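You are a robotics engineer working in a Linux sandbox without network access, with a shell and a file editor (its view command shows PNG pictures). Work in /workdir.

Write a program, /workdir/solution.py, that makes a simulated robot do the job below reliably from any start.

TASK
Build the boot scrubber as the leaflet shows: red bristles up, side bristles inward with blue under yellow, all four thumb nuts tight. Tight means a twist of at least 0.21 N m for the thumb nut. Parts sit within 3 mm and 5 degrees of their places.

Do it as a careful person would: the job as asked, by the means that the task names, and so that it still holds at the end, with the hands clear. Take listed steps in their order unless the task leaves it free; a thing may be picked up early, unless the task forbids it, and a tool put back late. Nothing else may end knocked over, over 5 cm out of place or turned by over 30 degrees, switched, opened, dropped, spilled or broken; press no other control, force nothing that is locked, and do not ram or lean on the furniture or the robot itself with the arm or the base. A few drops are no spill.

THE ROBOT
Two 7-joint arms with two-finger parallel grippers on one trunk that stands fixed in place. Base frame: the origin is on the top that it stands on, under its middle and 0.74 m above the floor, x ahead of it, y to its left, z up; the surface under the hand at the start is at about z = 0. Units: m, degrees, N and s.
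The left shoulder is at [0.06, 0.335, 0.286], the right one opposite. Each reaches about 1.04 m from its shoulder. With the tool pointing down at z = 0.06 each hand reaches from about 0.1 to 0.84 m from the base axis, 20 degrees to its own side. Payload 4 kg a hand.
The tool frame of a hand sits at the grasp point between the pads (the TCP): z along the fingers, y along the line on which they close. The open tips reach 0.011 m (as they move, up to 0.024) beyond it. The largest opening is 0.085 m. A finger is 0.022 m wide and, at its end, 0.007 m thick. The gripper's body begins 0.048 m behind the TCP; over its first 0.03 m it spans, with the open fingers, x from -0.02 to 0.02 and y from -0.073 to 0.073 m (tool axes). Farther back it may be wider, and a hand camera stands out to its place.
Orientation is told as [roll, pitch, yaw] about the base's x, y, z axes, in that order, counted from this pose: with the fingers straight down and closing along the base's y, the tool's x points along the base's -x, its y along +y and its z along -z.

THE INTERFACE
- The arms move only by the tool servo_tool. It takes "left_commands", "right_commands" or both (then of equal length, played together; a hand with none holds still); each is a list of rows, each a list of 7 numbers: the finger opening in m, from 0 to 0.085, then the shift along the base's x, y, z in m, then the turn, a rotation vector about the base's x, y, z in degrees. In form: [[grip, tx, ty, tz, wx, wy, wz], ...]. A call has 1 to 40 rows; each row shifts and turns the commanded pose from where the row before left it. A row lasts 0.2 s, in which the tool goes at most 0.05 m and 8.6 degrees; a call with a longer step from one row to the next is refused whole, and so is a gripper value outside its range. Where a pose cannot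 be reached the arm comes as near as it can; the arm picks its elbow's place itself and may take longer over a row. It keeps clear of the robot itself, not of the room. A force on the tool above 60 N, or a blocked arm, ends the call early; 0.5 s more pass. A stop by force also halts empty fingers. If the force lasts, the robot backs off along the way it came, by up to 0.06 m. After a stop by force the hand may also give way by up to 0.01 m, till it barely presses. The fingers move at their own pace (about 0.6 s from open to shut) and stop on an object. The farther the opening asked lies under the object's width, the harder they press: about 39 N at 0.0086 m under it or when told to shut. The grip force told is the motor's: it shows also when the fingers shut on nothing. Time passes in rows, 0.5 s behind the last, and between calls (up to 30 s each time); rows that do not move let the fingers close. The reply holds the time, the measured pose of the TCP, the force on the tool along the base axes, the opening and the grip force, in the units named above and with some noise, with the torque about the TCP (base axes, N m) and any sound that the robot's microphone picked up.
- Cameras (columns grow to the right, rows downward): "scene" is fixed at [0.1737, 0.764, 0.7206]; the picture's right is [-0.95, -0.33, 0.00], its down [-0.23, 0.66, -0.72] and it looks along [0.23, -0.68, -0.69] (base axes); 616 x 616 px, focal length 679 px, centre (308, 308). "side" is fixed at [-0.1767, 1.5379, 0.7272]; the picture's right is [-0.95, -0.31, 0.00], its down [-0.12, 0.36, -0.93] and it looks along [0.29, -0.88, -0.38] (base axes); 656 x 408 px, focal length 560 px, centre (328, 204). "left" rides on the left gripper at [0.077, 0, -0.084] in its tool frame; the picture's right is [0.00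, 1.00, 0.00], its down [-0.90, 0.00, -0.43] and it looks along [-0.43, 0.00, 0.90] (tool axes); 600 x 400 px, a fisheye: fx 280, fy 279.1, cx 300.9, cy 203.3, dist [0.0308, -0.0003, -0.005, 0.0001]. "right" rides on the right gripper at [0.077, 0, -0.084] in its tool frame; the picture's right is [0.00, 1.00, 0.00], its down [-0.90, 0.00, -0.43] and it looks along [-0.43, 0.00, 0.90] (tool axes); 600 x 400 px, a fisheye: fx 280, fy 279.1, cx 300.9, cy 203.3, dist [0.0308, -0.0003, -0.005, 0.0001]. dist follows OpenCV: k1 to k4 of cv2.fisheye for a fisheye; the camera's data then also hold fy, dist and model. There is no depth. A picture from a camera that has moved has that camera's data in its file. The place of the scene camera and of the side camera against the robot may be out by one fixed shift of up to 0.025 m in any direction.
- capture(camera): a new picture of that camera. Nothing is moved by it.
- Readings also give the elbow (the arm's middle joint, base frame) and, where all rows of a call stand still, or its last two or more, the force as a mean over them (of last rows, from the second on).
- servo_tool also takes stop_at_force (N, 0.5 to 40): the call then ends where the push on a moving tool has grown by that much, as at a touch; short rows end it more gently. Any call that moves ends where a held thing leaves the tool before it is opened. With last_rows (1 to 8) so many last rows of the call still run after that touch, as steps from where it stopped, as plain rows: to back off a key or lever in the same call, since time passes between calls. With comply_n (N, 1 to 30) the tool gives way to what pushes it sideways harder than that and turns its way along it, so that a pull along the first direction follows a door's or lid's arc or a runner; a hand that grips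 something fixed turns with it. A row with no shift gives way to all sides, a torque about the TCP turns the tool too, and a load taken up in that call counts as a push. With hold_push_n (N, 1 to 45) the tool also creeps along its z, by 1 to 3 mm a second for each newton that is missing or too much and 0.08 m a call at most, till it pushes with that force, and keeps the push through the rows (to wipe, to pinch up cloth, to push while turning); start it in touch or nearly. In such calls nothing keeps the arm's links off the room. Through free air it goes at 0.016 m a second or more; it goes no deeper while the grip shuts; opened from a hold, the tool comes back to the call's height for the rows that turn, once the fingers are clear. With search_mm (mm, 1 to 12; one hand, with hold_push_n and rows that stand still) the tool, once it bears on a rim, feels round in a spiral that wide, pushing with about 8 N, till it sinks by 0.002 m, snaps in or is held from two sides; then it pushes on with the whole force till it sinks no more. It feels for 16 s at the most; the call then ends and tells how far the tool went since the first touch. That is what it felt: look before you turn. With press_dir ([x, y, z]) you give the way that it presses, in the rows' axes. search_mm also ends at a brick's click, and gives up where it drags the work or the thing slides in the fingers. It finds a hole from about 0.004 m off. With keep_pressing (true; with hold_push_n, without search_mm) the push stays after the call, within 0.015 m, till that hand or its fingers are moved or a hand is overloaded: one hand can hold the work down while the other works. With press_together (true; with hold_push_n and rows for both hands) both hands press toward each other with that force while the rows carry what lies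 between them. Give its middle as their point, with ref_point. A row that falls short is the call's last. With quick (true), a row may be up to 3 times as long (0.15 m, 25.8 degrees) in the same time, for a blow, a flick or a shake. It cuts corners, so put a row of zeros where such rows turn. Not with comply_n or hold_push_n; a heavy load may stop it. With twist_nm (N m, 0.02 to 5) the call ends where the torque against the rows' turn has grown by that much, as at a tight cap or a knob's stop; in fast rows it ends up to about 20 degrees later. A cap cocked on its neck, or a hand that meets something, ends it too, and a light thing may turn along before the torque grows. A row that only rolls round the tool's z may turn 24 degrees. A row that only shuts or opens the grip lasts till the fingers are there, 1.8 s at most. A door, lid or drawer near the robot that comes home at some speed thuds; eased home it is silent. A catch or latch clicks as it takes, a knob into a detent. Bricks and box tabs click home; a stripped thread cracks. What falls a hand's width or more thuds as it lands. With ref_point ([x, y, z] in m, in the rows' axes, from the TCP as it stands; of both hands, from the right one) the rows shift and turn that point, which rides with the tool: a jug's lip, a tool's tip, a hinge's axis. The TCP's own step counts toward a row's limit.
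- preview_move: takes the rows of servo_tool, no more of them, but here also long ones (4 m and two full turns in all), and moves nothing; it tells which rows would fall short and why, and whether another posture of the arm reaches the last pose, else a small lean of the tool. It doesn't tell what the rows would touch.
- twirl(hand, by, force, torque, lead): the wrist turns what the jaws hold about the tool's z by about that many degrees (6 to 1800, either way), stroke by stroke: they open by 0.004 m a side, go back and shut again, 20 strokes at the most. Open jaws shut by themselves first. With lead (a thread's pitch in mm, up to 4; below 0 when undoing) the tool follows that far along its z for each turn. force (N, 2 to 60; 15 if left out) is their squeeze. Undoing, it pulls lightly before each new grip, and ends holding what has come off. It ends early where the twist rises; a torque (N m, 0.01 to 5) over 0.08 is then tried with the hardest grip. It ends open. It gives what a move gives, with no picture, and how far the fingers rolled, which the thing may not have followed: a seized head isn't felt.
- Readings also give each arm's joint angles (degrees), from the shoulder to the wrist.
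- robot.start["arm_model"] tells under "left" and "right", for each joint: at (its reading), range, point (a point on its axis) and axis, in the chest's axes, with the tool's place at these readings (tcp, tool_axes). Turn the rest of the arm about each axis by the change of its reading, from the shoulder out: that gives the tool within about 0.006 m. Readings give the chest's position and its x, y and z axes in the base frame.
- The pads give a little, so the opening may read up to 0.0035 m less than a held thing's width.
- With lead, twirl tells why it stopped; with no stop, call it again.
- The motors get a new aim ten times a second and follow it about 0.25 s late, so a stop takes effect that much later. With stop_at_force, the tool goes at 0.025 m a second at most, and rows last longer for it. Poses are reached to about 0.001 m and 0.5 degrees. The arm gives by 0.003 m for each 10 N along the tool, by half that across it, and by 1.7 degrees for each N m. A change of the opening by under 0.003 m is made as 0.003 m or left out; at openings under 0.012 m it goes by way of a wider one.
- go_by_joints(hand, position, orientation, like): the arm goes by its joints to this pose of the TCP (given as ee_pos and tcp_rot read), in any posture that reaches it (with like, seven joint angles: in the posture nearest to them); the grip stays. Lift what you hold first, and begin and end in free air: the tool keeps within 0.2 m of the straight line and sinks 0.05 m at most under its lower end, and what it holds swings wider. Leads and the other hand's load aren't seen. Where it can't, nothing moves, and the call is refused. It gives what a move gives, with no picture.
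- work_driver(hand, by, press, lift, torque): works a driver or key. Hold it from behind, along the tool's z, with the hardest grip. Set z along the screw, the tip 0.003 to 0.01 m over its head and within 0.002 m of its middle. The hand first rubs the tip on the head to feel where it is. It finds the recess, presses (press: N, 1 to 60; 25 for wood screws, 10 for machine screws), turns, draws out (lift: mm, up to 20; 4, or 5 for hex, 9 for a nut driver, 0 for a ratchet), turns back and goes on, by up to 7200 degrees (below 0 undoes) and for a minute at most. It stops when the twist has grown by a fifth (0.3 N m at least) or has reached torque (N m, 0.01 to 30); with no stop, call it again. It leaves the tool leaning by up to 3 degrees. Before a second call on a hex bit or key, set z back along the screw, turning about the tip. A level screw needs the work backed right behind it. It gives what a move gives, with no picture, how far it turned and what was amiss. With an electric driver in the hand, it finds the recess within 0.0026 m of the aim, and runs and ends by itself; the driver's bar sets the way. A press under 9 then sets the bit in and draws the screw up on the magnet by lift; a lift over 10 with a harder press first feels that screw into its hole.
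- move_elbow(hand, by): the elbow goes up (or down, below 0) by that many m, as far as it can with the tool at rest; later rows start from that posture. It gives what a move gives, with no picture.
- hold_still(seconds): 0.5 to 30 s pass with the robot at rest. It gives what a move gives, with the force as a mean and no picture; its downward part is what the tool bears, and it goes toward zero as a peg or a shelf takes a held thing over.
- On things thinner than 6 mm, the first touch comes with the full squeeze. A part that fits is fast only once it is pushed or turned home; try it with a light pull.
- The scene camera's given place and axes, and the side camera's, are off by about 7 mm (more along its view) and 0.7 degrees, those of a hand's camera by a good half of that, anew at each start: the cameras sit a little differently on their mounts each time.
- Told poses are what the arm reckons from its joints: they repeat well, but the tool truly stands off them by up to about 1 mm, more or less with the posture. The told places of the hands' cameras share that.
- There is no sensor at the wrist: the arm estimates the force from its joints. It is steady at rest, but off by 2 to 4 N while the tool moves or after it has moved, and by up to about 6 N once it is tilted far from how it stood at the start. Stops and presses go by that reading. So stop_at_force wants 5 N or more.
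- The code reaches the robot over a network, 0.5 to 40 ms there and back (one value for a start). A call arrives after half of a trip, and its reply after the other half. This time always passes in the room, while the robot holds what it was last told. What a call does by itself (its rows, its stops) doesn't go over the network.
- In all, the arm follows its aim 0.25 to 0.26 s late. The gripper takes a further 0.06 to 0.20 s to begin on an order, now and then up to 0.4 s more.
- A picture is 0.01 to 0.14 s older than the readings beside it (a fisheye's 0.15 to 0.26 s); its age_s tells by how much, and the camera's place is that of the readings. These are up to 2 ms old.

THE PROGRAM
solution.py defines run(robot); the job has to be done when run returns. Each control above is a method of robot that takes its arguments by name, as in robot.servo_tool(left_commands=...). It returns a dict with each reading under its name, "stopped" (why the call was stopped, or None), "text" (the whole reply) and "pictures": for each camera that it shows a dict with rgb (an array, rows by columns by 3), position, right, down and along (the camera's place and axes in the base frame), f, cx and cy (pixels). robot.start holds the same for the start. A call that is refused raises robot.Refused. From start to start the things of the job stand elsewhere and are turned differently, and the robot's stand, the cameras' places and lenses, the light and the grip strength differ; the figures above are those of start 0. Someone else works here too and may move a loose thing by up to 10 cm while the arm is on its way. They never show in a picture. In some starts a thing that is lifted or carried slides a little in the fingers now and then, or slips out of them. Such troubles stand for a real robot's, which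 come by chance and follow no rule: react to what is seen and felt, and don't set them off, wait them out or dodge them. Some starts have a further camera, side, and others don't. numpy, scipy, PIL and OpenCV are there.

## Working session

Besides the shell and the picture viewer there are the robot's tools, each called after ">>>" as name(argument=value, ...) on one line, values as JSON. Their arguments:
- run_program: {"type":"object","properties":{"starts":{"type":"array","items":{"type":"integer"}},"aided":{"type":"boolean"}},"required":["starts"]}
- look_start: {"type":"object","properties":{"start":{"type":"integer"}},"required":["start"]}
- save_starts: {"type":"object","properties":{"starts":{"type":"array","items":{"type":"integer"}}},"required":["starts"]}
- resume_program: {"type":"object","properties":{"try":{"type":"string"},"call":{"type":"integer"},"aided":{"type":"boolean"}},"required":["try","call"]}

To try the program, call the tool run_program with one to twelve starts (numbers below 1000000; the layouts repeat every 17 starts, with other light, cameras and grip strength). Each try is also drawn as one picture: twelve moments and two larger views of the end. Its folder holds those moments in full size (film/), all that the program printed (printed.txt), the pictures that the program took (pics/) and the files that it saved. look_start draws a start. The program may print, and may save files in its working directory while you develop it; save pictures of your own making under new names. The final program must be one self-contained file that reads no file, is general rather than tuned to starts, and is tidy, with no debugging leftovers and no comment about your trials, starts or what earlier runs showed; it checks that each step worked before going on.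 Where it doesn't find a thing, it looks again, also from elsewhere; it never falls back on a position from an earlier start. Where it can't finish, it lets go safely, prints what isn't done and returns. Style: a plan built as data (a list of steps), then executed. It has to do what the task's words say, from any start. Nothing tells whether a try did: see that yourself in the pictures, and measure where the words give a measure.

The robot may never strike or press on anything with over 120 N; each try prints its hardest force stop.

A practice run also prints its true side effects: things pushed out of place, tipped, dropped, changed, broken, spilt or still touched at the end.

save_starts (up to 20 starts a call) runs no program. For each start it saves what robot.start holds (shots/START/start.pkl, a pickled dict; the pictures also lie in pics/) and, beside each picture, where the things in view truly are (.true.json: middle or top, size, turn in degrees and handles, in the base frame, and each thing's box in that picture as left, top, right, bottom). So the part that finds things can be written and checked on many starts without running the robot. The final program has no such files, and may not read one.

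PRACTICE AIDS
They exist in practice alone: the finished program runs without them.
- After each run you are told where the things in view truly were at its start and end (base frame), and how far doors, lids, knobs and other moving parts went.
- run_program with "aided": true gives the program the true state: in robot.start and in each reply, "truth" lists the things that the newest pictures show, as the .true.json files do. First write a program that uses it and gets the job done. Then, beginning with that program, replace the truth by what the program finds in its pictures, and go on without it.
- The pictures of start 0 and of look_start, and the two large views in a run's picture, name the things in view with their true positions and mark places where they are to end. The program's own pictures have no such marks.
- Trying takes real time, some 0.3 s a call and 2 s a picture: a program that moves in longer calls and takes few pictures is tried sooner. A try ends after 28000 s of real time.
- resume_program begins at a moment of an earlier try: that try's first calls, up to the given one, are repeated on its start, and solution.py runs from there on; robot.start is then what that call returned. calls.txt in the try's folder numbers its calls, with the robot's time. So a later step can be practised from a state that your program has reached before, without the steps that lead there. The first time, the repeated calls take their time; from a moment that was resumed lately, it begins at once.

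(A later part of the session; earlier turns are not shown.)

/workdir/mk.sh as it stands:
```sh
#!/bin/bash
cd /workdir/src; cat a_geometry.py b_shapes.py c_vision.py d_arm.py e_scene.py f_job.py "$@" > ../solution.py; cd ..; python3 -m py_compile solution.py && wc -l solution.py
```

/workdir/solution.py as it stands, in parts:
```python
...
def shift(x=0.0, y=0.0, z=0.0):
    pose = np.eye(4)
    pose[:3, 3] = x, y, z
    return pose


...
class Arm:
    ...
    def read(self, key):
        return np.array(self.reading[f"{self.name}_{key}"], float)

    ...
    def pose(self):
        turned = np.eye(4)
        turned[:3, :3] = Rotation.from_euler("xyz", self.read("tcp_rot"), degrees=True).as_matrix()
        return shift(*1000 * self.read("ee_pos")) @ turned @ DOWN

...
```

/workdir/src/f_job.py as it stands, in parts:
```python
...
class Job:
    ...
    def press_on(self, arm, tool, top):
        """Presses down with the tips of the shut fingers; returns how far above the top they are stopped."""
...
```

```bash
cd /workdir && sed -n 520,1080p solution.py
```

```text
def find_edges(thing, view, others, span, by_colour):
    points, tangents, outs, share = edge_points(thing, view, others, by_colour)
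    if len(points) < 3:
        return Edges(np.zeros((0, 3)), np.zeros((0, 3)), np.zeros(0), len(points), 0.0)
    pixels = view.project(points)
    along = unit(view.project(points + 0.1 * tangents) - pixels)
    outward = view.project(points + 0.1 * outs) - pixels
    outward -= along * (outward * along).sum(1)[:, None]
    stride = 1.0 if by_colour else 0.5
    steps = np.arange(-span - 2 * stride, span + 2.1 * stride, stride)
    lines = pixels[:, None] + steps[:, None] * unit(outward)[:, None]
    image = view.colours[thing.kind.colour] if by_colour else view.image
    profile = sum(sample(image, lines + k * along[:, None]) for k in (-1, 0, 1)) / 3
    change = profile[:, :-2] - profile[:, 2:]
    strength = change / 0.15 if by_colour else np.linalg.norm(change, axis=2) / 4
    before, peak, after = strength[:, :-2], strength[:, 1:-1], strength[:, 2:]
    steps = steps[2:-2]
    merit = peak * (peak >= before) * (peak > after) * np.exp(-0.5 * (steps / (0.6 * span)) ** 2)
    best = np.arange(len(points)), merit.argmax(1)
    bend = np.minimum(before[best] - 2 * peak[best] + after[best], -1e-6)
    offsets = steps[best[1]] + stride * np.clip(0.5 * (before[best] - after[best]) / bend, -1, 1)
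    found = (merit[best] > 0) & (peak[best] > 1)
    slopes = outs * 10 * np.linalg.norm(outward, axis=1)[:, None]
    return Edges(points[found], slopes[found], offsets[found], len(points), share)


def robust_step(jacobian, offsets, strayed, spread, span):
    """The change that best explains the offsets, outliers aside, and keeps near the first guess."""
    scale, prior = max(0.4, span / 4), np.diag(1 / np.square(np.array(spread, float)))
    step = np.zeros(len(spread))
    for _ in range(5):
        weights = 0.25 / scale ** 2 / (1 + ((offsets - jacobian @ step) / scale) ** 2)
        weighted = jacobian.T * weights
        step = np.linalg.solve(weighted @ jacobian + prior, weighted @ offsets - prior @ strayed)
    return step


def as_vector(pose):
    return np.r_[pose[:3, 3], rotation_vector(pose)]


def as_pose(vector):
    return shift(*vector[:3]) @ spin(*vector[3:])


def by_match(thing):
    return thing.match


def fit(thing, views, spread, others=(), by_colour=(12, 7, 4), by_edges=(3, 2, 2), axes=spin()):
    """The thing, moved till its edges lie on those in the pictures.  The spread is along the axes;
    by_colour and by_edges tell for each round how many pixels to either side an edge is looked for."""
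    frame = axes.copy()
    frame[:3, 3] = transform(thing.pose, thing.kind.solids[0].middle)
    found, change = Thing(thing.kind, thing.pose), np.eye(4)
    for span, coarse in [(s, True) for s in by_colour] + [(s, False) for s in by_edges]:
        edges = [find_edges(found, view, others, span, coarse) for view in views]
        jacobian = np.vstack([e.jacobian(frame @ change) for e in edges])
        offsets = np.concatenate([e.offsets for e in edges])
        step = robust_step(jacobian, offsets, as_vector(change), spread, span)
        change = change @ as_pose(step)
        found.pose = frame @ change @ inverse(frame) @ thing.pose
    hits = np.array([e.hits(frame @ change, step) for e in edges])
    expected, shown = np.array([e.expected for e in edges]), np.array([e.share > 0.35 for e in edges])
    found.match = hits.sum() / max(10, expected.sum())
    found.shown, found.support = shown.sum(), np.sum(shown & (hits > 0.5 * expected))
    return found


def refit(thing, views, spread, others=()):
    """A fit by the edges alone, or one led by the colour first if that turns out better."""
    found = fit(thing, views, spread, others, (), (6, 4, 3, 2, 2))
    if found.match > 0.85:
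        return found
    return max(found, fit(thing, views, spread, others, (20, 12, 7, 4)), key=by_match)


def fit_in_fingers(thing, view, others):
    """The same for a thing in the hand, which may have slid some way out of the fingers."""
    slid = [Thing(thing.kind, shift(z=-slide) @ thing.pose) for slide in (0, 3.5, 7, 10.5)]
    return max((fit(guess, [view], IN_FINGERS, others, (), (7, 4, 3, 2, 2), view.tool) for guess in slid),
               key=lambda found: found.match - 0.02 * distance(found.pose, thing.pose))


def fit_close_by(thing, view, others=()):
    """The same for a thing that stands where it stood, but for the few mm by which views disagree."""
    near = [Thing(thing.kind, thing.pose @ shift(x, y)) for x, y in ((0, 0), (-3, 0), (3, 0), (0, -3), (0, 3))]
    return max((fit(guess, [view], IN_PLACE, others, (), (5, 3, 2, 2)) for guess in near), key=by_match)


def calibrate(arm, base, views):
    """Fits the base and the seat of the arm's camera together to views from several sides."""
    guess = shift(*base.pose[:2, 3]) @ spin(z=yaw_of(base.pose))
    found, spread = Thing(base.kind, guess), ON_TABLE + (4, 4, 7, 0.5, 0.5, 0.5)
    for span in (16, 12, 8, 6, 4, 3, 2, 2):
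        edges = [find_edges(found, view, (), span, by_colour=False) for view in views]
        jacobian = np.vstack([np.c_[e.jacobian(found.pose), -e.jacobian(view.camera)]
                              for e, view in zip(edges, views)])
        strayed = np.r_[as_vector(inverse(guess) @ found.pose), as_vector(arm.mount)]
        step = robust_step(jacobian, np.concatenate([e.offsets for e in edges]), strayed, spread, span)
        found.pose, arm.mount = found.pose @ as_pose(step[:6]), arm.mount @ as_pose(step[6:])
    return fit(found, views, ON_TABLE, by_colour=(), by_edges=(2,))


@lru_cache(maxsize=None)
def stencil(kind, rest, yaw):
    """The weights that single out the thing's colour in a top view, when it lies that way."""
    pose = spin(z=yaw) @ kind.lying(spin(*rest.turn))
    size = int(np.abs(kind.surface).max() * 1.45 / GRID_STEP) + 5
    shape = np.zeros((2 * size + 1, 2 * size + 1), np.uint8)
    for number, solid in enumerate(kind.solids):
        points = transform(pose, solid.surface)
        cells = points[points[:, 2] < 60, 1::-1] / GRID_STEP + size
        if len(cells):
            hull = cv2.convexHull(np.round(16 * cells).astype(np.int32))
            cv2.fillConvexPoly(shape, hull, int(number < kind.coloured), shift=4)
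    ring = cv2.dilate(shape, np.ones((7, 7))) - shape
    return (shape / shape.sum() - 0.6 * ring / ring.sum()).astype(np.float32)


def guesses(kind, rest, view, others=(), level=0.0):
    """Things lying about at that level where the view shows their colour in about their shape."""
    lying = shift(z=level) @ kind.lying(spin(*rest.turn))
    height = transform(lying, kind.core)[:, 2].max() - level
    places = TABLE + (level + np.clip(28, 0.75 * height, height)) * UP
    top = sample(view.colours[kind.colour], view.project(places))
    top[top > 0] *= view.sees(places[top > 0], [other for other in others if other.kind is LEAFLET])
    turns = np.arange(0, 360 // len(Thing(kind, lying).rest()[1]), 10)
    for yaws in np.array_split(turns, max(1, len(turns) // 18)):
        scores = np.array([cv2.filter2D(top, -1, stencil(kind, rest, yaw), borderType=cv2.BORDER_CONSTANT)
                           for yaw in yaws])
        best = scores.max(0)
        peaks = np.argwhere((best > 0.25) & (best >= cv2.dilate(best, np.ones((9, 9)))))
        things = (Thing(kind, shift(*TABLE[row, column]) @ spin(z=yaws[scores[:, row, column].argmax()]) @ lying)
                  for row, column in sorted(peaks, key=lambda peak: -best[tuple(peak)])[:40])
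        yield from itertools.islice((t for t in things if t.sunk(others) < 0.4 and t.headroom(others) < 25), 8)


def contrast(thing, views, others):
    """How much more of its colour the views show within the thing's outline than just outside it."""
    core, inside, outside = transform(thing.pose, thing.kind.core), [[0.0]], [[0.0]]
    for view in views:
        outline, _, outward, _ = edge_points(thing, view, others, by_colour=True)
        for shares, points in ((inside, core), (outside, outline + 5 * outward)):
            points = points[view.sees(points, others)]
            if len(points):
                shares.append(sample(view.colours[thing.kind.colour], view.project(points)[None])[0])
    return np.concatenate(inside).mean() - np.concatenate(outside).mean()


def credit(thing, views, others):
    """How well the views from above it bear out that the thing lies so: about 1 at best."""
    if thing.support < 2 or thing.surface[:, 2].min() < -4:
        return 0.0
    colour = min(1.0, contrast(thing, above(thing, views), others) / thing.kind.tint)
    score = 0.7 * thing.match + 0.3 * colour - 2 * max(0, thing.sunk(others) - 0.05)
    return score if colour > 0.25 and thing.match > 0.55 else min(score, CREDIBLE) - 0.05


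def fit_propped(thing, views, others):
    """The fit for a thing that may lean or lie on others; it has to touch something."""
    thing = refit(thing, views, ANY_WAY, others)
    for _ in range(3):
        gap = thing.headroom(others)
        if abs(gap) < 1.5 or thing.match < 0.4:
            break
        thing = fit(Thing(thing.kind, shift(z=-gap) @ thing.pose), views, PROPPED, others, (), (4, 3, 2, 2))
    thing.match -= 0.05 + 0.02 * abs(thing.headroom(others))
    return thing


def polish(thing, views, others):
    """Starts the fit anew from poses all round, in case it has settled on the wrong edges."""
    middle, worth = shift(*thing.kind.core.mean(0)), partial(credit, views=views, others=others)
    for _ in range(3):
        starts = [Thing(thing.kind, thing.pose @ middle @ nudge @ inverse(middle)) for nudge in NUDGES]
        better = max((fit_propped(start, above(thing, views), others) for start in starts), key=worth)
        if worth(better) < worth(thing) + 0.01:
            break
        thing = better
    return thing


def borne_out(found, least):
    """The things with at least this credit, the best first and no two in the same place."""
    ranked = sorted((thing for thing in found if found[thing] > least), key=found.get, reverse=True)
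    return [thing for n, thing in enumerate(ranked) if all(thing.sunk([better]) < 0.1 for better in ranked[:n])]


def recognise(kind, views, others, tumbled=False, wanted=1):
    """As many things of this kind as are wanted and the views agree on.  They are taken to stand the
    right way up on the table, or else to have tumbled and to lie anyhow, also on other things."""
    found = {}
    for level in (0, 10, 45, 80, 115) if tumbled else (0,):
        for rest in kind.rests if tumbled else kind.rests[:1]:
            tried = []
            for guess in (guess for view in views for guess in guesses(kind, rest, view, others, level)):
                near = above(guess, views)
                if len(near) >= 2 and all(max(guess.misfit(pose)) > 8 for pose in tried):
                    thing = fit_propped(guess, near, others) if level else refit(guess, near, ON_TABLE, others)
                    found[thing] = credit(thing, near, others)
                    tried += [guess.pose, thing.pose] if found[thing] > CREDIBLE else [guess.pose]
        if len(borne_out(found, CERTAIN)) >= wanted:
            return borne_out(found, CERTAIN)[:wanted]
    for thing in borne_out(found, 0.45)[:wanted + 2] if tumbled else ():
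        thing = polish(thing, views, others)
        found[thing] = credit(thing, views, others) - 0.03  # so many tries flatter a fit
    return borne_out(found, CREDIBLE)[:wanted]


def find_base(kind, view):
    """The base's likeliest pose in one view of a camera that needn't be calibrated, or None."""
    found = [fit(guess, [view], (50, 50, 7, 0.5, 0.5, 30), (), (), (16, 12, 8, 6, 4, 3, 2, 2))
             for guess in guesses(kind, kind.rests[0], view)]
    return max((thing for thing in found if thing.support), key=by_match, default=None)


def find_leaflet(views, base):
    """The leaflet stands behind the base, with its foot where the wood gives way to paper."""
    seen = np.array([v.sees(TABLE.reshape(-1, 3), [base]).reshape(TABLE.shape[:2]) for v in views])
    paper = np.array([sample(v.colours["white"], v.project(TABLE)) - 0.5 for v in views])
    paper = (seen * paper).sum(0) / np.maximum(seen.sum(0), 1)
    weights = np.zeros((9, int(2 * LEAFLET.solids[0].half[1] / GRID_STEP) + 20))
    weights[:4, 10:-10], weights[5:], weights[5:, 10:-10] = -1, -1, 1
    scores = cv2.filter2D(paper, -1, weights, borderType=cv2.BORDER_CONSTANT)
    scores[TABLE[..., 0] < base.surface[:, 0].max() - 10] = -np.inf
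    guess = shift(*TABLE.reshape(-1, 3)[scores.argmax()]) @ LEAFLET_SLOPE
    return max((fit(Thing(LEAFLET, shift(y=y) @ guess), views, ON_TABLE, [base], (), (8, 5, 3, 2))
                for y in range(-30, 31, 10)), key=by_match)


# ----------------------------------------------------------------------------------------- arms

WRIST_BEHIND_TOOL = 309.5
LEAST_SPAN = 290.0  # from the shoulder to the wrist
ROWS_PER_CALL = 40
USUAL_POSTURE = [-19, 10, 0, 105, 0, 65, 19]


class Arm:
    """One arm, with its gripper and its camera."""

    def __init__(self, robot, name):
        self.robot, self.name = robot, name
        self.side = 1 if name == "left" else -1
        self.shoulder = np.array([60.0, 335.0 * self.side, 286.0])
        self.reading = robot.start
        self.grip = min(85.0, self.width)  # the opening that is asked for
        self.mount = np.eye(4)             # how the camera truly sits, against what is told
        self.load = None                   # the thing that it holds, in the tool's frame
        self.load_width = 0.0
        self.barred = []                   # poses that it couldn't reach

    def read(self, key):
        return np.array(self.reading[f"{self.name}_{key}"], float)

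    @property
    def pose(self):
        turned = np.eye(4)
        turned[:3, :3] = Rotation.from_euler("xyz", self.read("tcp_rot"), degrees=True).as_matrix()
        return shift(*1000 * self.read("ee_pos")) @ turned @ DOWN

    @property
    def width(self):
        return 1000 * float(self.read("grip_width"))

    def wrist(self, tool):
        """From the shoulder to the wrist."""
        return tool[:3, 3] - WRIST_BEHIND_TOOL * tool[:3, 2] - self.shoulder

    def azimuth(self, tool):
        x, y, _ = self.wrist(tool)
        return np.degrees(np.arctan2(y, x))

    def swing(self, tool):
        """The tool's yaw against the arm's plane; the last joint has its stop at 0 and 360."""
        return (yaw_of(tool) - self.azimuth(tool)) % 360

    def effort(self, tool):
        """Next to nothing where the arm takes this pose with ease, ten where it hardly can."""
        span, swing = np.linalg.norm(self.wrist(tool)), abs(self.swing(tool) - 180)
        x, y, _ = self.wrist(tool) + self.shoulder
        trunk, other_arm = np.hypot(max(x, 0), y), np.hypot(max(x - 60, 0), max(335 + self.side * y, 0))
        strain = max(0, (LEAST_SPAN - span) / 25, (span - 660) / 50, (swing - 125) / 30,
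                     (125 - trunk) / 35, (180 - other_arm) / 35)
        barred = sum(np.hypot(*(tool - pose)[:2, 3]) < 40 and angle(tool, pose) < 10 for pose in self.barred)
        return (10 * strain + 300 * max(0, strain - 0.8) + 15 * barred
                + max(0, span - 500) / 40 + max(0, -self.side * tool[1, 3] - 200) / 15
                + swing / 100 + lean_of(tool) / 10)

    def least_height(self, tool):
        """How low the tool can go at this place before the wrist gets too near to the shoulder."""
        x, y, z = self.wrist(tool)
        squared = LEAST_SPAN ** 2 - x * x - y * y
        return tool[2, 3] - z + np.sqrt(squared) if squared > 0 else 0.0

    def sweep(self, start, end):
        """Poses on a straight line, the tool turning the way round that the last joint allows."""
        joint = 180 - self.side * self.read("joint angles")[6]
        expected = self.swing(end) - joint + wrap(self.azimuth(end) - self.azimuth(start))
        turn = expected + wrap(yaw_of(end) - yaw_of(start) - expected)
        lean = rotation_vector(inverse(start) @ spin(z=-turn) @ end)
        count = int(max(distance(start, end) / 32, (abs(turn) + np.linalg.norm(lean)) / 8)) + 1
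        poses = []
        for part in np.arange(1, count + 1) / count:
            pose = spin(z=part * turn) @ start @ spin(*part * lean)
            pose[:3, 3] = (1 - part) * start[:3, 3] + part * end[:3, 3]
            poses.append(pose)
        return poses

    def rows(self, poses, step=45.0, turn=8.2):
        rows = []
        for a, b in zip([self.pose] + poses, poses):
            move, roll = b[:3, 3] - a[:3, 3], rotation_vector(b @ inverse(a))
            count = int(max(np.linalg.norm(move) / step, np.linalg.norm(roll) / turn)) + 1
            rows += [[self.grip / 1000, *(move / count / 1000).tolist(), *(roll / count).tolist()]] * count
        return rows

    def still(self, count):
        return [[self.grip / 1000] + [0.0] * 6] * count

    def play(self, rows, **options):
        """Runs the rows; returns why they were stopped, or None."""
        for first in range(0, len(rows), ROWS_PER_CALL):
            batch = {f"{self.name}_commands": rows[first:first + ROWS_PER_CALL]}
            self.reading = self.robot.servo_tool(**batch, **options)
            if self.reading["stopped"]:
                return self.reading["stopped"]
        return None

    def reaches(self, poses):
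        rows = self.rows(poses, step=400, turn=90)
        rows = rows if len(rows) <= ROWS_PER_CALL else self.rows(poses[::-3][::-1], step=400, turn=90)
        reply = self.robot.preview_move(**{f"{self.name}_commands": rows})
        return not any("fall short" in key for key in reply)

    def move(self, poses, step=45.0, rest=0):
        """Goes through the poses in free air."""
        for _ in range(2):
            stopped = self.play(self.rows(poses, step) + self.still(rest))
            if not stopped and distance(self.pose, poses[-1]) < 6 and angle(self.pose, poses[-1]) < 4:
                return
            if stopped or distance(self.pose, poses[-1]) > 30:
                break
            self.raise_elbow()
            poses = poses[-1:]
        raise Trouble(f"the {self.name} arm didn't get to its goal ({stopped or 'fell short'})")

    def feel(self, goal, force=10.0, **options):
        """Goes slowly to the goal; returns whether it met something on the way."""
        return bool(self.play(self.rows([goal], step=4.5), stop_at_force=force, **options))

    def search(self):
        """Feels round for the way in, where the load has caught on a rim."""
        self.play(self.still(2), hold_push_n=10, search_mm=3, press_dir=[0, 0, -1])

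    def settle(self, goal):
        """Takes out what is left between the tool and a goal close by."""
        for _ in range(3):
            if distance(self.pose, goal) < 0.3 and angle(self.pose, goal) < 0.2:
                return
            self.move([goal], step=10, rest=1)

    def roll(self, turn, **options):
        """Turns the tool about the vertical; returns why it was stopped, or None."""
        count = int(abs(turn) / 23.5) + 1
        return self.play([[self.grip / 1000, 0.0, 0.0, 0.0, 0.0, 0.0, float(turn) / count]] * count, **options)

    def raise_elbow(self):
        """Brings the elbow back up where it has drifted to one side."""
        for _ in range(2):
            axis, elbow = unit(self.wrist(self.pose)), 1000 * self.read("elbow") - self.shoulder
            out = elbow - axis * (elbow @ axis)
            if np.linalg.norm(out) * np.hypot(*axis[:2]) - out[2] > 8:
                with contextlib.suppress(self.robot.Refused):
                    self.reading = self.robot.move_elbow(hand=self.name, by=0.3)

    @property
    def twisted(self):
        """Whether the upper arm has got turned round."""
        return abs(self.read("joint angles")[2]) > 60

    def untwist(self, goal):
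        """Goes by the joints to an upright pose, into the usual posture; it needs free air."""
        with contextlib.suppress(self.robot.Refused):
            self.reading = self.robot.go_by_joints(hand=self.name, position=(goal[:3, 3] / 1000).tolist(),
                                                   orientation=[0.0, 0.0, float(yaw_of(goal))], like=USUAL_POSTURE)

    def holds(self):
        return -4 < self.width - self.load_width < 3

    def take(self, width):
        """Shuts the fingers; returns whether they have found something of this width."""
        self.load_width = width
        self.set_grip(0)
        return self.holds()

        self.grip = float(np.clip(opening, 0, 85))
        self.play(self.still(2))

    def look(self):
        self.play(self.still(1))
        return View(self.robot.capture(camera=self.name)["pictures"][self.name], self)


# ---------------------------------------------------------------------------------------- scene

def cells(points):
    """Where the points fall in a map of the table."""
    index = np.round((points[:, :2] - TABLE[0, 0, :2]) / GRID_STEP).astype(np.int32)
    return tuple(np.clip(index, 0, np.array(TABLE.shape[:2], np.int32) - 1).T)


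class Scene:
    """What is known of the things on the table."""

    def __init__(self):
        self.base = None     # with the parts that are on it
        self.leaflet = None
        self.loose = []
        self.unfitted = dict(PARTS)
        self.table = np.zeros(TABLE.shape[:2], np.uint8)  # 1 where there is sure to be table

    def things(self, but=None):
        return [thing for thing in (self.base, self.leaflet, *self.loose) if thing not in (None, but)]

    def parts(self, kind):
        return [part for part in self.loose if part.kind is kind]

    def missing(self, kind):
        return self.unfitted[kind] - len(self.parts(kind))

    def part_in(self, kind, slot, slack=2.5):
        """The loose part that sits in this place of the base, if there is one."""
        for part in self.parts(kind):
            off, turned = part.misfit(self.base.pose @ slot)
            if off < slack and turned < (12 if kind is NUT else 3):
                return part
        return None

    def join(self, part, slot):
        """From now on the part counts as a piece of the base."""
        self.loose.remove(part)
        self.unfitted[part.kind] -= 1
        self.base.kind = self.base.kind.carrying(part.kind, slot)

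    def follow_base(self, views):
        """Takes up a small shift of the base; returns False if it isn't where it should be."""
        found = refit(self.base, views, IN_PLACE, self.things(but=self.base))
        if found.match > 0.5:
            self.base.pose = found.pose
        return found.match > 0.5

    def update(self, views, place):
        """Checks the things near this place against the views, and adds those that were missing."""
        if distance(self.base.pose, place) < 200 and not self.follow_base(views):
            for found in recognise(self.base.kind, views, [self.leaflet]):
                self.base.pose = found.pose
        for view in views:
            view.single_out_steel([thing for thing in self.things() if thing.kind is not BAR])
        for part in [part for part in self.loose if np.hypot(*(part.pose - place)[:2, 3]) < 150]:
            others = self.things(but=part)
            found = refit(part, views, ON_TABLE, others)
            if found.match > 0.65 and credit(found, views, others) > CREDIBLE:
                part.pose = found.pose
            elif found.shown >= 2:
                self.loose.remove(part)
        self.add_missing(views, tumbled=True)

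    def add_missing(self, views, tumbled):
        for kind in PARTS:
            if self.missing(kind):
                self.loose += recognise(kind, views, self.things(), tumbled, self.missing(kind))

    def note_table(self):
        """Between things that stand on the table there is table; the strip by the trunk is of no use."""
        points = np.vstack([thing.surface for thing in self.things() + [COLUMNS]])
        rows, columns = cells(points[points[:, 2] < 5])
        cv2.fillConvexPoly(self.table, cv2.convexHull(np.c_[columns, rows]), 1)
        self.table[TABLE[..., 0] < 100] = 0

    def obstacles(self, but=None):
        """Points all over what a hand has to keep off: the things, the wall and the arms' columns."""
        wall = Thing(WALL, shift(self.leaflet.surface[:, 0].max() + 10))
        return np.vstack([thing.surface for thing in self.things(but) + [COLUMNS, wall]])

    def room(self, but):
        """A map of how far each place is from all things but one; 0 where there may be no table."""
        free = np.ones_like(self.table)
        free[cells(self.obstacles(but))] = 0
        return self.table * np.minimum(50, GRID_STEP * cv2.distanceTransform(free, cv2.DIST_L2, 3))

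    def ceiling(self):
        """A map of how high a point has to be to pass over all things near it."""
        heights = np.full(TABLE.shape[:2], 35, np.float32)
        for thing in self.things():
            np.maximum.at(heights, cells(thing.surface), thing.surface[:, 2])
        return cv2.dilate(heights, cv2.getStructuringElement(cv2.MORPH_ELLIPSE, (13, 13))) + 20


# --------------------------------------------------------------------------------------- grasps

AMPLE_ROOM = 9.0
APPROACH = 50.0      # the last bit of the way to a part goes along the fingers
LAY_ASIDE = 70.0     # the cost of laying a part down on the way, to take it anew
AS_IT_LIES = 40.0    # the further cost if it is still not the right way up for that
OUT_OF_QUESTION = 170.0


@dataclass
class Grasp:
    """A way to hold a part; the tool's poses are in the part's frame."""
    cost: float
    width: float
    held: np.ndarray     # the tool once the part is held
    closing: np.ndarray  # the tool as the fingers close
    endings: list        # how the part may be let go, in the frame of the place that it goes to


@dataclass
class Move:
    """A way to take a part and to bring it somewhere."""
    arm: Arm
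    part: Thing
    grasp: Grasp
    closing: np.ndarray  # the tool as the fingers close, in the part's frame
    opening: float
    goal: np.ndarray     # the part as it is let go


@dataclass
class Pull:
    """A way to drag a part with the tips of the shut fingers."""
    arm: Arm
    part: Thing
    tool: np.ndarray  # as it touches the part
    way: np.ndarray   # the shift


def first(row):
    return row[0]


@lru_cache(maxsize=None)
def grasps(kind, rest):
    """The ways to take a part that lies so, the cheapest first."""
    found, lying, tumbled = [], kind.lying(rest.square), rest is not kind.rests[0]
    _, across, heights = transform(lying, kind.surface).T
    across = across[heights > rest.tip_z[0]]
    y = (across.min() + across.max()) / 2
    plans = [(0, pitch, rest.righting) for pitch in rest.pitches if rest.righting or not tumbled]
    plans += [(AS_IT_LIES, pitch, [(0, 0, 0)]) for pitch in (0, -15, 15, -30, 30) if tumbled]
    for x, flip, (extra, pitch, turns), (rank, z) in itertools.product(
            kind.grip_x, (0, 180) if len(kind.twins) == 1 or tumbled else (0,), plans, enumerate(rest.tip_z)):
        corner = 11 * np.clip(pitch / 45, -1, 1)  # the more it is pitched, the nearer to the tips' low corner
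        tips = inverse(lying) @ shift(x, y, z + abs((11 - abs(corner)) * np.sin(np.radians(pitch))))
        tool = spin(y=pitch) @ shift(x=-corner) @ spin(z=flip) @ DOWN @ shift(z=-tip_reach(rest.width))
        laid = [kind.lying(spin(*turn) @ rest.square) for turn in turns]
```

```bash
cd /workdir && sed -n 1080,1607p solution.py
```

```text
        laid = [kind.lying(spin(*turn) @ rest.square) for turn in turns]
        rises = [max(0, 2 - lowest(pose @ tips @ tool, rest.width + 10)) for pose in laid]
        endings = [shift(z=rise) @ pose for rise, pose in zip(rises, laid)] or [spin(z=turn) for turn in kind.twins]
        for roll in (0, -12, 12, -22, 22):
            cost = extra + abs(x) / 10 + abs(pitch) / 10 + 15 * rank + 1.5 * abs(roll) * (1 + rank) + sum(rises[:1])
            found.append(Grasp(cost, rest.width, tips @ tool, tips @ spin(x=roll) @ tool, endings))
    return sorted(found, key=lambda grasp: grasp.cost)


def crowding(tool, opening, width, obstacles, back=0.0):
    """The cost of coming down to this pose among the obstacles; the last bit may be along the fingers."""
    if min(lowest(tool, opening), lowest(tool, width)) < 1:
        return np.inf
    near = obstacles.data[obstacles.query_ball_point(tool[:3, 3] - 175 * tool[:3, 2], 290)]
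    poses = [tool] + [shift(z=rise) @ tool @ shift(z=-back) for rise in (25, 50, 80) if lean_of(tool) > 3]
    room = min(hand_clearance(pose, opening, near, AMPLE_ROOM) for pose in poses)
    return (AMPLE_ROOM - room) ** 2 / 5 + 60 * max(0, 1.2 - room)


def cheapest(arm, options, width, obstacles, limit):
    """The best of the options (cost, tool, opening, what goes with it), if it is under the limit."""
    best = None
    for cost, tool, opening, rest in sorted(((o[0] + arm.effort(o[1]), *o[1:]) for o in options), key=first):
        if cost >= limit:
            break
        cost += crowding(tool, opening, width, obstacles)
        if cost < limit:
            limit, best = cost, (cost, opening, rest)
    return best


def free_places(scene, part, arms):
    """Rows of (cost, pose) for laying the part down where it has room and is easy to take."""
    kind, rest = part.kind, part.rest()[0]
    room, obstacles = scene.room(but=part), cKDTree(scene.obstacles(but=part))
    held, rows = kind.lying(rest.square) @ grasps(kind, rest)[0].held, []
    needed = np.vstack([kind.core + (0, y, 0) for y in ((-10, 15, 40) if part.to_be_rolled else (0,))])
    for spot, yaw in itertools.product(TABLE[::9, ::9][room[::9, ::9] > 25], range(0, 360, 45)):
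        pose = shift(*spot) @ spin(z=yaw)
        margin = room[cells(transform(pose, needed))].min()
        if margin > 14:
            effort, tool = min(((arm.effort(tool), tool) for tool in (pose @ held, pose @ held @ spin(z=180))
                                for arm in arms), key=first)
            cost = (50 - margin) / 3 + max(0, 220 - spot[0]) / 8 + distance(pose, part.pose) / 50
            rows.append((LAY_ASIDE + cost + effort, pose, tool))
    rows = [(cost + crowding(tool, rest.width + 16, rest.width, obstacles), pose)
            for cost, pose, tool in sorted(rows, key=first)[:40 if part.upright else 250]]
    return sorted(rows, key=first)[:24 if part.upright else 120]


def best_move(scene, goals, arms, failed, limit):
    """The cheapest move under the limit, or None.  For each part there are goals (cost, pose),
    each arm comes with a cost, and moves like those that have failed cost more."""
    best = None
    for part, places in goals.items():
        (rest, twins), obstacles = part.rest(), cKDTree(scene.obstacles(but=part))
        least = min((cost for cost, _ in places), default=np.inf)
        for grasp, arm in itertools.product(grasps(part.kind, rest), arms):
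            cost = grasp.cost + arms[arm] + 6 * sum(
                move.arm is arm and np.allclose(move.grasp.held, grasp.held, atol=0.1) for move in failed)
            take = cost + least < limit and cheapest(
                arm, [((24 - more) / 6, part.pose @ twin @ grasp.closing, rest.width + more, twin @ grasp.closing)
                      for twin in twins for more in (24, 16, 10)], rest.width, obstacles, limit - cost - least)
            put = take and cheapest(
                arm, [(price, goal @ ending @ grasp.held, rest.width + 10, goal @ ending) for ending in grasp.endings
                      for price, goal in places], rest.width, obstacles, limit - cost - take[0])
            if put:
                limit, best = cost + take[0] + put[0], Move(arm, part, grasp, take[2], take[1], put[2])
    return best


def best_roll(scene, part, arms):
    """The pull at the raised edge of a fallen part's foot that rolls it upright, or None."""
    foot, obstacles = part.kind.solids[0], cKDTree(scene.obstacles(but=part))
    edge = max((transform(part.pose, foot.middle + (0, side * foot.half[1], 1)) for side in (-1, 1)), key=UP.dot)
    x, y = unit(-part.pose[:2, 2])
    if Thing(part.kind, shift(30 * x, 30 * y) @ part.pose).sunk(scene.things(but=part)) > 0.02:
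        return None
    way, options = shift(55 * x, 55 * y), [(LAY_ASIDE, None)]
    for yaw in (90, 270):
        tool = shift(*edge) @ spin(z=np.degrees(np.arctan2(y, x)) + yaw) @ DOWN @ shift(z=-tip_reach(0))
        cost = crowding(tool, 0, 0, obstacles) + crowding(shift(z=-15) @ way @ tool, 0, 0, obstacles)
        options += [(cost + arms[arm] + arm.effort(tool), Pull(arm, part, tool, way)) for arm in arms]
    return min(options, key=first)[1]


def best_pull(scene, part, arms, failed):
    """The pull that gives the part most room and sweeps nothing else along, or None."""
    room, others, points = scene.room(but=part), scene.things(but=part), part.surface
    obstacles, options = cKDTree(scene.obstacles(but=part)), [(OUT_OF_QUESTION, None)]
    middle = shift(*transform(part.pose, part.kind.solids[0].middle)[:2])
    summit = points[np.hypot(*(points - middle[:3, 3])[:, :2].T) < 8, 2].max()
    for heading in (spin(z=turn) for turn in range(0, 360, 20)):
        ways = [heading @ shift(length) @ heading.T for length in range(0, 111, 10)]
        moved = [transform(way, points) for way in ways]
        clash = np.array([sum(np.sum(other.gap(at) < -1) for other in others) for at in moved])
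        gains = np.array([room[cells(at)].mean() + min(25, room[cells(at)].min()) for at in moved])
        gains = np.where(np.maximum.accumulate(clash) > clash[0] + 3, -np.inf, gains - np.arange(len(ways)))
        way = ways[2 + gains[2:].argmax()]
        cost = 60 - gains[2:].max() + 15 * sum(unit(pull.way[:3, 3]) @ heading[:3, 0] > 0.9 for pull in failed)
        for lean, yaw, ahead in itertools.product((0, 20, 38, 56) if cost < np.inf else (), (0, 90, 180, 270), (0, 8)):
            touch = middle @ heading @ shift(ahead)
            top = points[np.hypot(*(points - touch[:3, 3])[:, :2].T) < 4, 2].max(initial=0)
            if top < summit - 2:
                continue
            edge = (lean > 0) * (7 if yaw % 180 else 11)
            tool = shift(z=top) @ touch @ spin(y=lean) @ shift(-edge) @ spin(z=yaw) @ DOWN @ shift(z=-tip_reach(0))
            total = cost + crowding(tool, 0, 0, obstacles, APPROACH) + crowding(way @ tool, 0, 0, obstacles)
            options += [(total + arms[arm] + arm.effort(tool) + arm.effort(way @ tool), Pull(arm, part, tool, way))
                        for arm in arms]
    return min(options, key=first)[1]


# ------------------------------------------------------------------------------------------ job

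HOVER = 85.0
TIGHT = 0.34  # N m
STROKE = 280.0
SEARCH_PLACES = [(280, 0), (280, 230), (460, 250), (460, -250), (280, -230), (200, -110), (200, 110)]


def viewpoint(place, yaw, back=90.0, pitch=0.0):
    """The tool's pose for looking down at a place from 300 mm above the table."""
    camera = shift(*place[:2, 3], 300) @ spin(z=yaw) @ shift(x=-back) @ spin(y=pitch) @ DOWN
    return camera @ shift(*-CAMERA[:3, 3])


class Job:
    """The robot at work: the methods that take a step are the actions of the plan."""

    def __init__(self, robot):
        self.robot, self.scene = robot, Scene()
        self.arms = [Arm(robot, "right"), Arm(robot, "left")]
        self.active = self.arms[1]  # the other one keeps out of the way
        self.moves = []             # those that have been tried for the present step
        self.pulls = []             # likewise
        self.searches = 0           # how often the present step has searched in vain
        self.taken_from = None      # the tool's pose when it took up its load

    # Getting about

    def travel(self, arm, goal):
        """Takes the tool to the goal, over all that lies between and no higher than needed."""
        if arm is not self.active:
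            self.park()
            self.active = arm
        body = [solid.surface[::3] for solid in finger_solids(arm.grip) + HAND_BODY]
        body = np.vstack(body + ([arm.load.surface] if arm.load else []))
        ceiling = self.scene.ceiling()
        arm.raise_elbow()
        path, heights = [arm.pose] + arm.sweep(arm.pose, goal), []
        for pose in path:
            points = transform(pose, body)
            heights.append(max(pose[2, 3] + max(0, *ceiling[cells(points)] - points[:, 2]), arm.least_height(pose)))
        rising = np.maximum.accumulate(heights[1:] + heights[-1:])
        falling = np.maximum.accumulate((heights[:1] + heights[:-1])[::-1])[::-1]
        heights = np.maximum(heights, np.minimum(rising, falling))
        path = [at_height(pose, z) for pose, z in zip(path, heights)] + [goal]
        if not arm.reaches(path):
            arm.barred.append(goal)
            raise Trouble(f"the {arm.name} arm can't get there")
        arm.move(path, rest=1)
        arm.raise_elbow()

    def park(self):
        """Takes the active arm out of the other's way, and back into its usual posture."""
        arm = self.active
        home = shift(400, 450 * arm.side, 260) @ spin(z=180) @ DOWN
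        try:
            self.travel(arm, home)
        except Trouble:
            if not arm.twisted:
                raise
            raised = at_height(arm.pose, home[2, 3])
            arm.play(arm.rows([raised, shift(*raised[:3, 3]) @ spin(z=yaw_of(raised)) @ DOWN]))
        if arm.twisted and arm.pose[2, 3] > 200:
            arm.untwist(home)
        if distance(arm.pose, home) > 20:
            raise Trouble(f"the {arm.name} arm doesn't get out of the way")

    def arm_costs(self):
        return {arm: 0 if arm is self.active else 2 for arm in self.arms}

    # Looking

    def views_of(self, arm, poses):
        views = []
        for pose in poses:
            self.travel(arm, pose)
            if arm.grip < 85:
                arm.set_grip(85)
            views.append(arm.look())
        return views

    def circle(self, place):
        """Three views of a place from different sides."""
        place = shift(np.clip(place[0, 3], 200, 500), np.clip(place[1, 3], -400, 450))
        arm = self.active if place[1, 3] * self.active.side > -150 else self.arms[self.active is self.arms[0]]
        swings = (100, 180, 260) if arm.swing(arm.pose) < 180 else (260, 180, 100)
        return self.views_of(arm, [viewpoint(place, arm.azimuth(place @ DOWN) + swing) for swing in swings])

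    def look_around(self, place):
        self.scene.update(self.circle(place), place)

    def search(self, kind, slot):
        """Looks all over the table, and then once more from other places, while a part is missing."""
        scene = self.scene
        if scene.missing(kind) and self.searches < 2:
            places = [shift(x + 50 * self.searches, y * 1.4 ** self.searches + scene.base.pose[1, 3])
                      for x, y in SEARCH_PLACES]
            for place in sorted(places, key=partial(distance, self.active.pose)):
                if scene.missing(kind):
                    self.look_around(place)
            self.searches += scene.missing(kind) > 0
            if not scene.parts(kind):  # it may have dropped into its place, which a touch will tell
                scene.loose.append(Thing(kind, scene.base.pose @ slot))
        if not scene.parts(kind):
            raise Impasse(f"no {kind.name} is to be found")

    def survey(self, step):
        scene = self.scene = Scene()
        overviews = (self.views_of(self.arms[0], [viewpoint(shift(300, y), yaw)])[0]
                     for y, yaw in ((0, 270), (0, 180), (200, 180), (-200, 180)))
        scene.base = next(filter(None, (find_base(BASE, view) for view in overviews)), None)
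        if scene.base is None:
            raise Trouble("the base isn't to be seen")
        rounds, sides = [], []
        for arm in self.arms:
            place = scene.base.pose
            views = self.views_of(arm, [viewpoint(place, 0, back=20, pitch=15)]
                                  + [viewpoint(place, yaw * arm.side) for yaw in (90, 180, 270)])
            scene.base = calibrate(arm, scene.base, views)
            if scene.base.match < 0.75:
                raise Trouble("the views of the base don't agree")
            rounds += views
            sides += self.circle(shift(380, place[1, 3] + 250 * arm.side))
        scene.leaflet = find_leaflet(rounds + sides, scene.base)
        if scene.leaflet.match < 0.4:
            raise Trouble("the leaflet isn't to be seen")
        scene.add_missing(sides, tumbled=False)
        scene.add_missing(rounds + sides, tumbled=False)
        scene.note_table()

    def confirm(self, arm, part):
        """Measures the part anew from close by, unless the fingers hide it."""
        found = refit(part, [arm.look()], IN_PLACE, self.scene.things(but=part))
        if found.match > 0.55 and distance(found.pose, part.pose) < 8:
            part.pose = found.pose
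        elif found.shown:
            raise Trouble(f"the {part.kind.name} is no longer where it was")

    # Handling parts

    def choose(self, kind, slot):
        """The best way to bring a part to the slot, or failing that to where it is easier to take."""
        scene, arms, goal = self.scene, self.arm_costs(), self.scene.base.pose @ slot
        parts = sorted(scene.parts(kind), key=lambda part: distance(part.pose, goal))
        parts = [part for part in parts if scene.base.gap(part.surface).min() < 3] or parts
        goals = {part: [(distance(part.pose, goal) / 40, goal)] for part in parts if part.upright}
        move = best_move(scene, goals, arms, self.moves, LAY_ASIDE + 20)
        if not move and (self.moves or not self.pulls):
            self.pull(best_roll(scene, part, arms) for part in parts if part.to_be_rolled)
        move = move or best_move(scene, {part: free_places(scene, part, arms) for part in parts},
                                 arms, self.moves, OUT_OF_QUESTION)
        if not move or sum(distance(tried.part.pose, move.part.pose) < 10 for tried in self.moves) >= 3:
            self.pull(best_pull(scene, part, arms, self.pulls) for part in ([move.part] if move else parts))
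        if not move:
            raise Impasse(f"there is no room to take the {kind.name}")
        self.moves.append(move)
        return move

    def pull(self, pulls):
        """Makes the first of these pulls that is possible, and ends the attempt with it."""
        pull = next(filter(None, pulls), None)
        if pull is None:
            return
        arm, self.moves = pull.arm, []
        self.pulls.append(pull)
        arm.set_grip(0)
        self.travel(arm, shift(z=3) @ pull.tool @ shift(z=-APPROACH))
        if not arm.feel(shift(z=3) @ pull.tool):
            arm.feel(shift(z=-8) @ pull.tool, force=7)
        arm.play(arm.rows([pull.way @ arm.pose], step=5), hold_push_n=14, press_dir=[0, 0, -1])
        arm.move([shift(z=15) @ arm.pose])
        pull.part.pose = pull.way @ pull.part.pose
        raise Trouble(f"the {pull.part.kind.name} had to be pulled to where it can be taken")

    def pick_up(self, move):
        arm, part = move.arm, move.part
        arm.grip = move.opening
        self.travel(arm, shift(z=HOVER) @ part.pose @ move.closing)
        self.scene.loose.remove(part)
        self.confirm(arm, part)
        arm.move([part.pose @ move.closing @ shift(z=-APPROACH)])
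        if arm.feel(part.pose @ move.closing):
            raise Trouble("something is in the fingers' way")
        self.confirm(arm, part)
        arm.settle(part.pose @ move.closing)
        if not arm.take(move.grasp.width):
            raise Trouble(f"the fingers didn't close on the {part.kind.name}")
        arm.load, self.taken_from = Thing(part.kind, inverse(move.grasp.held)), arm.pose
        if arm.feel(shift(z=25) @ arm.pose, force=20) or not arm.holds():
            raise Trouble(f"the {part.kind.name} didn't come along")

    def release(self, arm):
        """Opens the fingers and draws them back."""
        if arm.load and arm.holds():
            self.scene.loose.append(Thing(arm.load.kind, arm.pose @ arm.load.pose))
        arm.load = None
        arm.set_grip(max(arm.grip, arm.width + 10))
        arm.move([shift(z=45) @ arm.pose if lean_of(arm.pose) < 35 else arm.pose @ shift(z=-45)])

    def put_down(self, arm, tool):
        self.travel(arm, shift(z=25) @ tool)
        arm.feel(shift(z=-15) @ tool, force=7)
        self.release(arm)

    def line_up(self, arm, slot, rise):
        """Brings the load just over the slot, as one picture shows both; returns the seated tool's pose."""
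        for _ in range(4):
            view = arm.look()
            part = fit_in_fingers(Thing(arm.load.kind, arm.pose @ arm.load.pose), view, [self.scene.base])
            base = fit_close_by(self.scene.base, view, [part])
            if not arm.holds() or part.match < 0.5 or base.match < 0.4:
                raise Trouble(f"the {part.kind.name} and its place aren't seen as they should be")
            seat = base.pose @ slot @ inverse(part.pose) @ arm.pose
            close = distance(arm.pose, shift(z=rise + 8) @ seat) < 2
            arm.settle(shift(z=rise + 8) @ seat)
            if close:
                break
        return seat

    def insert(self, arm, slot, entry):
        """Lowers the load into a pocket or onto the studs, which begin at the height of the entry."""
        rise, tool = entry - slot[2, 3], self.scene.base.pose @ slot @ inverse(arm.load.pose)
        self.travel(arm, shift(z=rise + 20) @ tool)
        for _ in range(3):
            seat = self.line_up(arm, slot, rise)[2, 3]
            for _ in range(4):
                arm.feel(at_height(arm.pose, tool[2, 3] - 4))
                caught = arm.pose[2, 3]
                if caught > tool[2, 3] + 2.5:
                    arm.search()
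                if arm.pose[2, 3] < seat + 2.5 or arm.pose[2, 3] > caught - 2:
                    break
            if arm.pose[2, 3] - seat < rise - 2:
                return self.release(arm)
            arm.move([shift(z=10) @ arm.pose])
        raise Trouble(f"the {arm.load.kind.name} doesn't go in")

    def bring(self, move, slot, entry):
        self.pick_up(move)
        if distance(move.goal, self.scene.base.pose @ slot) > 1:
            self.put_down(move.arm, move.goal @ move.grasp.held)
            raise Trouble(f"the {move.part.kind.name} had to be laid down for a better grip")
        self.insert(move.arm, inverse(self.scene.base.pose) @ move.goal, entry)

    def press_on(self, arm, tool, top):
        """Presses down with the tips of the shut fingers; returns how far above the top they are stopped."""
        tool = shift(z=top - lowest(tool, 0)) @ tool
        arm.set_grip(0)
        if arm is self.active and distance(arm.pose, tool) < 60:
            arm.move([shift(z=15) @ tool])
        else:
            self.travel(arm, shift(z=15) @ tool)
        arm.feel(shift(z=-5) @ tool)
        above = arm.pose[2, 3] - tool[2, 3]
        arm.move([shift(z=10) @ arm.pose])
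        arm.grip = 50
        arm.move([shift(z=15) @ arm.pose])
        return above

    def mount(self, step):
        self.search(step.kind, step.slot)
        scene, move = self.scene, self.choose(step.kind, step.slot)
        place, part = scene.base.pose @ step.slot, move.part
        if scene.part_in(step.kind, step.slot) is not part or distance(move.goal, place) > 1:
            self.bring(move, step.slot, step.entry)
            part = scene.loose[-1]
        tool = move.goal @ shift(y=-move.grasp.held[1, 3]) @ move.grasp.held
        above = self.press_on(move.arm, tool, transform(place, step.kind.surface)[:, 2].max())
        part.pose = shift(z=above if above > 2.5 else 0) @ place
        self.confirm(move.arm, part)
        if abs(above) > 2.5 or scene.part_in(step.kind, step.slot) is not part:
            raise Trouble(f"the {step.kind.name} isn't seated")
        scene.join(part, step.slot)

    # The thumb nuts

    def reach_for_nut(self, slot, height):
        """Puts the open fingers round the nut on this stud; returns the arm and the tool's pose."""
        nut = self.scene.base.pose @ at_height(slot, height)
        tool = shift(*nut[:3, 3]) @ grasps(NUT, NUT.rests[0])[0].held
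        arm = min(self.arms, key=lambda arm: self.arm_costs()[arm] - arm.side * nut[1, 3] / 50)
        tool = tool @ spin(z=arm.swing(tool) - 180 - STROKE / 2)
        arm.grip = NUT_WIDTH + 12
        self.travel(arm, shift(z=25) @ tool)
        base = fit_close_by(self.scene.base, arm.look())
        if base.match < 0.4:
            raise Trouble("the base is no longer where it was")
        tool[:2, 3] = (base.pose @ slot)[:2, 3]
        if arm.feel(tool):
            raise Trouble("something is in the fingers' way")
        return arm, tool

    def run_down(self, arm, tool, depth):
        """Turns the nut down in long strokes till it bears on the rail."""
        sunk = 0.0
        for _ in range(int(depth / THREAD_PITCH * 360 / STROKE) + 5):
            arm.settle(shift(z=-min(sunk, depth) - 0.5) @ tool)
            if not arm.take(NUT_WIDTH):
                raise Trouble("the fingers didn't close on the thumb nut")
            bears = arm.roll(-STROKE, twist_nm=0.4)
            arm.set_grip(NUT_WIDTH + 10)
            turned = (yaw_of(tool) - yaw_of(arm.pose) + 30) % 360 - 30
            arm.roll(turned)
            sunk += THREAD_PITCH * turned / 360
            if bears and sunk > depth - 3:
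                return
        raise Trouble("the thumb nut doesn't run down")

    def twist_tight(self, arm, tool):
        arm.settle(tool)
        arm.roll(-60)
        arm.reading = self.robot.twirl(hand=arm.name, by=360, torque=TIGHT, lead=THREAD_PITCH)
        tight = "rose to the torque" in (arm.reading["stopped"] or "")
        arm.grip = arm.width
        self.release(arm)
        if not tight:
            raise Trouble("the thumb nut doesn't get tight")

    def screw_on(self, step):
        scene, start = self.scene, at_height(step.slot, THREAD_START)
        self.search(NUT, start)
        nut = scene.part_in(NUT, at_height(step.slot, (THREAD_START + NUT_SEAT) / 2), slack=6)
        if not nut:
            self.bring(self.choose(NUT, start), start, step.entry)
            nut = scene.loose[-1]
        height = np.clip((inverse(scene.base.pose) @ nut.pose)[2, 3], NUT_SEAT, THREAD_START)
        arm, tool = self.reach_for_nut(step.slot, height)
        self.run_down(arm, tool, height - NUT_SEAT)
        nut.pose = scene.base.pose @ step.slot
        self.twist_tight(arm, shift(z=NUT_SEAT - height) @ tool)
        if self.press_on(arm, arm.pose, STUD_TOP) > 2:
            raise Trouble("the thumb nut isn't down on the rail")
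        scene.join(nut, step.slot)

    def retighten(self, step):
        self.twist_tight(*self.reach_for_nut(step.slot, NUT_SEAT))

    def stand_clear(self, step):
        self.park()

    # When an attempt has failed

    def let_go(self):
        """Empties the hand: what it still holds goes back, or else straight down."""
        arm = self.active
        if arm.load and arm.holds():
            with contextlib.suppress(Trouble, self.robot.Refused):
                return self.put_down(arm, self.taken_from)
        if arm.load and arm.holds():
            arm.feel(at_height(arm.pose, 20), force=7)
        with contextlib.suppress(Trouble):
            self.release(arm)

    def carry_out(self, step):
        self.moves, self.pulls, self.searches, place = [], [], 0, None
        for _ in range(ATTEMPTS):
            try:
                if place is not None:
                    self.let_go()
                    if self.active.twisted:
                        self.park()
                    if step.kind:
                        self.look_around(place)
                return step.action(self, step)
            except (Trouble, self.robot.Refused) as trouble:
                print(f"{step.text}: {trouble}")
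                place = self.active.pose
        raise Impasse(f"it didn't work in {ATTEMPTS} attempts")


# ----------------------------------------------------------------------------------------- plan

ATTEMPTS = 16


@dataclass
class Step:
    text: str
    action: object
    kind: Kind = None
    slot: np.ndarray = None  # the part's place, in the frame of the scrubber's base
    entry: float = STUD_TOP  # the height at which it meets the base


def build_plan():
    plan = [Step("find the base and the parts", Job.survey)]
    for number, x in enumerate(BRUSH_POCKETS, 1):
        slot = shift(x, 0, POCKET_FLOOR) @ spin(z=90)
        plan.append(Step(f"fit red brush {number}, bristles up", Job.mount, RED, slot, TRAY_TOP))
    slot = shift(BAR_POCKET, 0, POCKET_FLOOR) @ spin(z=90)
    plan.append(Step("fit the mud bar", Job.mount, BAR, slot, TRAY_TOP))
    height = COLLAR_TOP
    for kind in (BLUE, YELLOW, RAIL):
        for number, turn in enumerate((0, 180), 1):
            slot = spin(z=turn) @ shift(0, -STUD_Y, height)
            plan.append(Step(f"fit {kind.name} {number}", Job.mount, kind, slot))
        height += kind.solids[0].high[2]
    nuts = list(enumerate((shift(x, y, NUT_SEAT) for x, y in STUDS), 1))
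    plan += [Step(f"screw on thumb nut {number}", Job.screw_on, NUT, slot) for number, slot in nuts]
    plan += [Step(f"check that nut {number} is tight", Job.retighten, NUT, slot) for number, slot in nuts[::-1]]
    return plan + [Step("take the hands away", Job.stand_clear)]


def run(robot):
    job, plan = Job(robot), build_plan()
    for number, step in enumerate(plan):
        try:
            job.carry_out(step)
        except Impasse as impasse:
            with contextlib.suppress(Trouble, robot.Refused):
                job.let_go()
                job.park()
            print(f"Stopped: {impasse}.  Not done:", "; ".join(later.text for later in plan[number:]))
            return
    print("The boot scrubber is built.")
```

```bash
cd /workdir && python3 - <<'EOF'
import re
p='src/f_job.py'
s=open(p).read()
s=s.replace("        above = arm.pose[2, 3] - tool[2, 3]\n","        proud = arm.pose[2, 3] - tool[2, 3]\n").replace("        return above\n","        return proud\n")
s=s.replace("        above = self.press_on(","        proud = self.press_on(").replace("shift(z=above if above > 2.5 else 0)","shift(z=proud if proud > 2.5 else 0)").replace("abs(above) > 2.5","abs(proud) > 2.5")
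open(p,'w').write(s)
EOF
./mk.sh && grep -n "above\b" solution.py | grep -v '"""' ; awk 'length>120' solution.py | wc -l; python3 -m pyflakes solution.py 2>&1 | head; grep -n "open(\|pickle\|truth\|imwrite\|np.load\|np.save" solution.py; rm -rf src_v5; cp -r src src_v5; cp solution.py solution_v5.py
```

```text
1607 solution.py
474:def above(thing, views):
676:    colour = min(1.0, contrast(thing, above(thing, views), others) / thing.kind.tint)
698:        better = max((fit_propped(start, above(thing, views), others) for start in starts), key=worth)
719:                near = above(guess, views)
0
python3.13: No module named pyflakes
```

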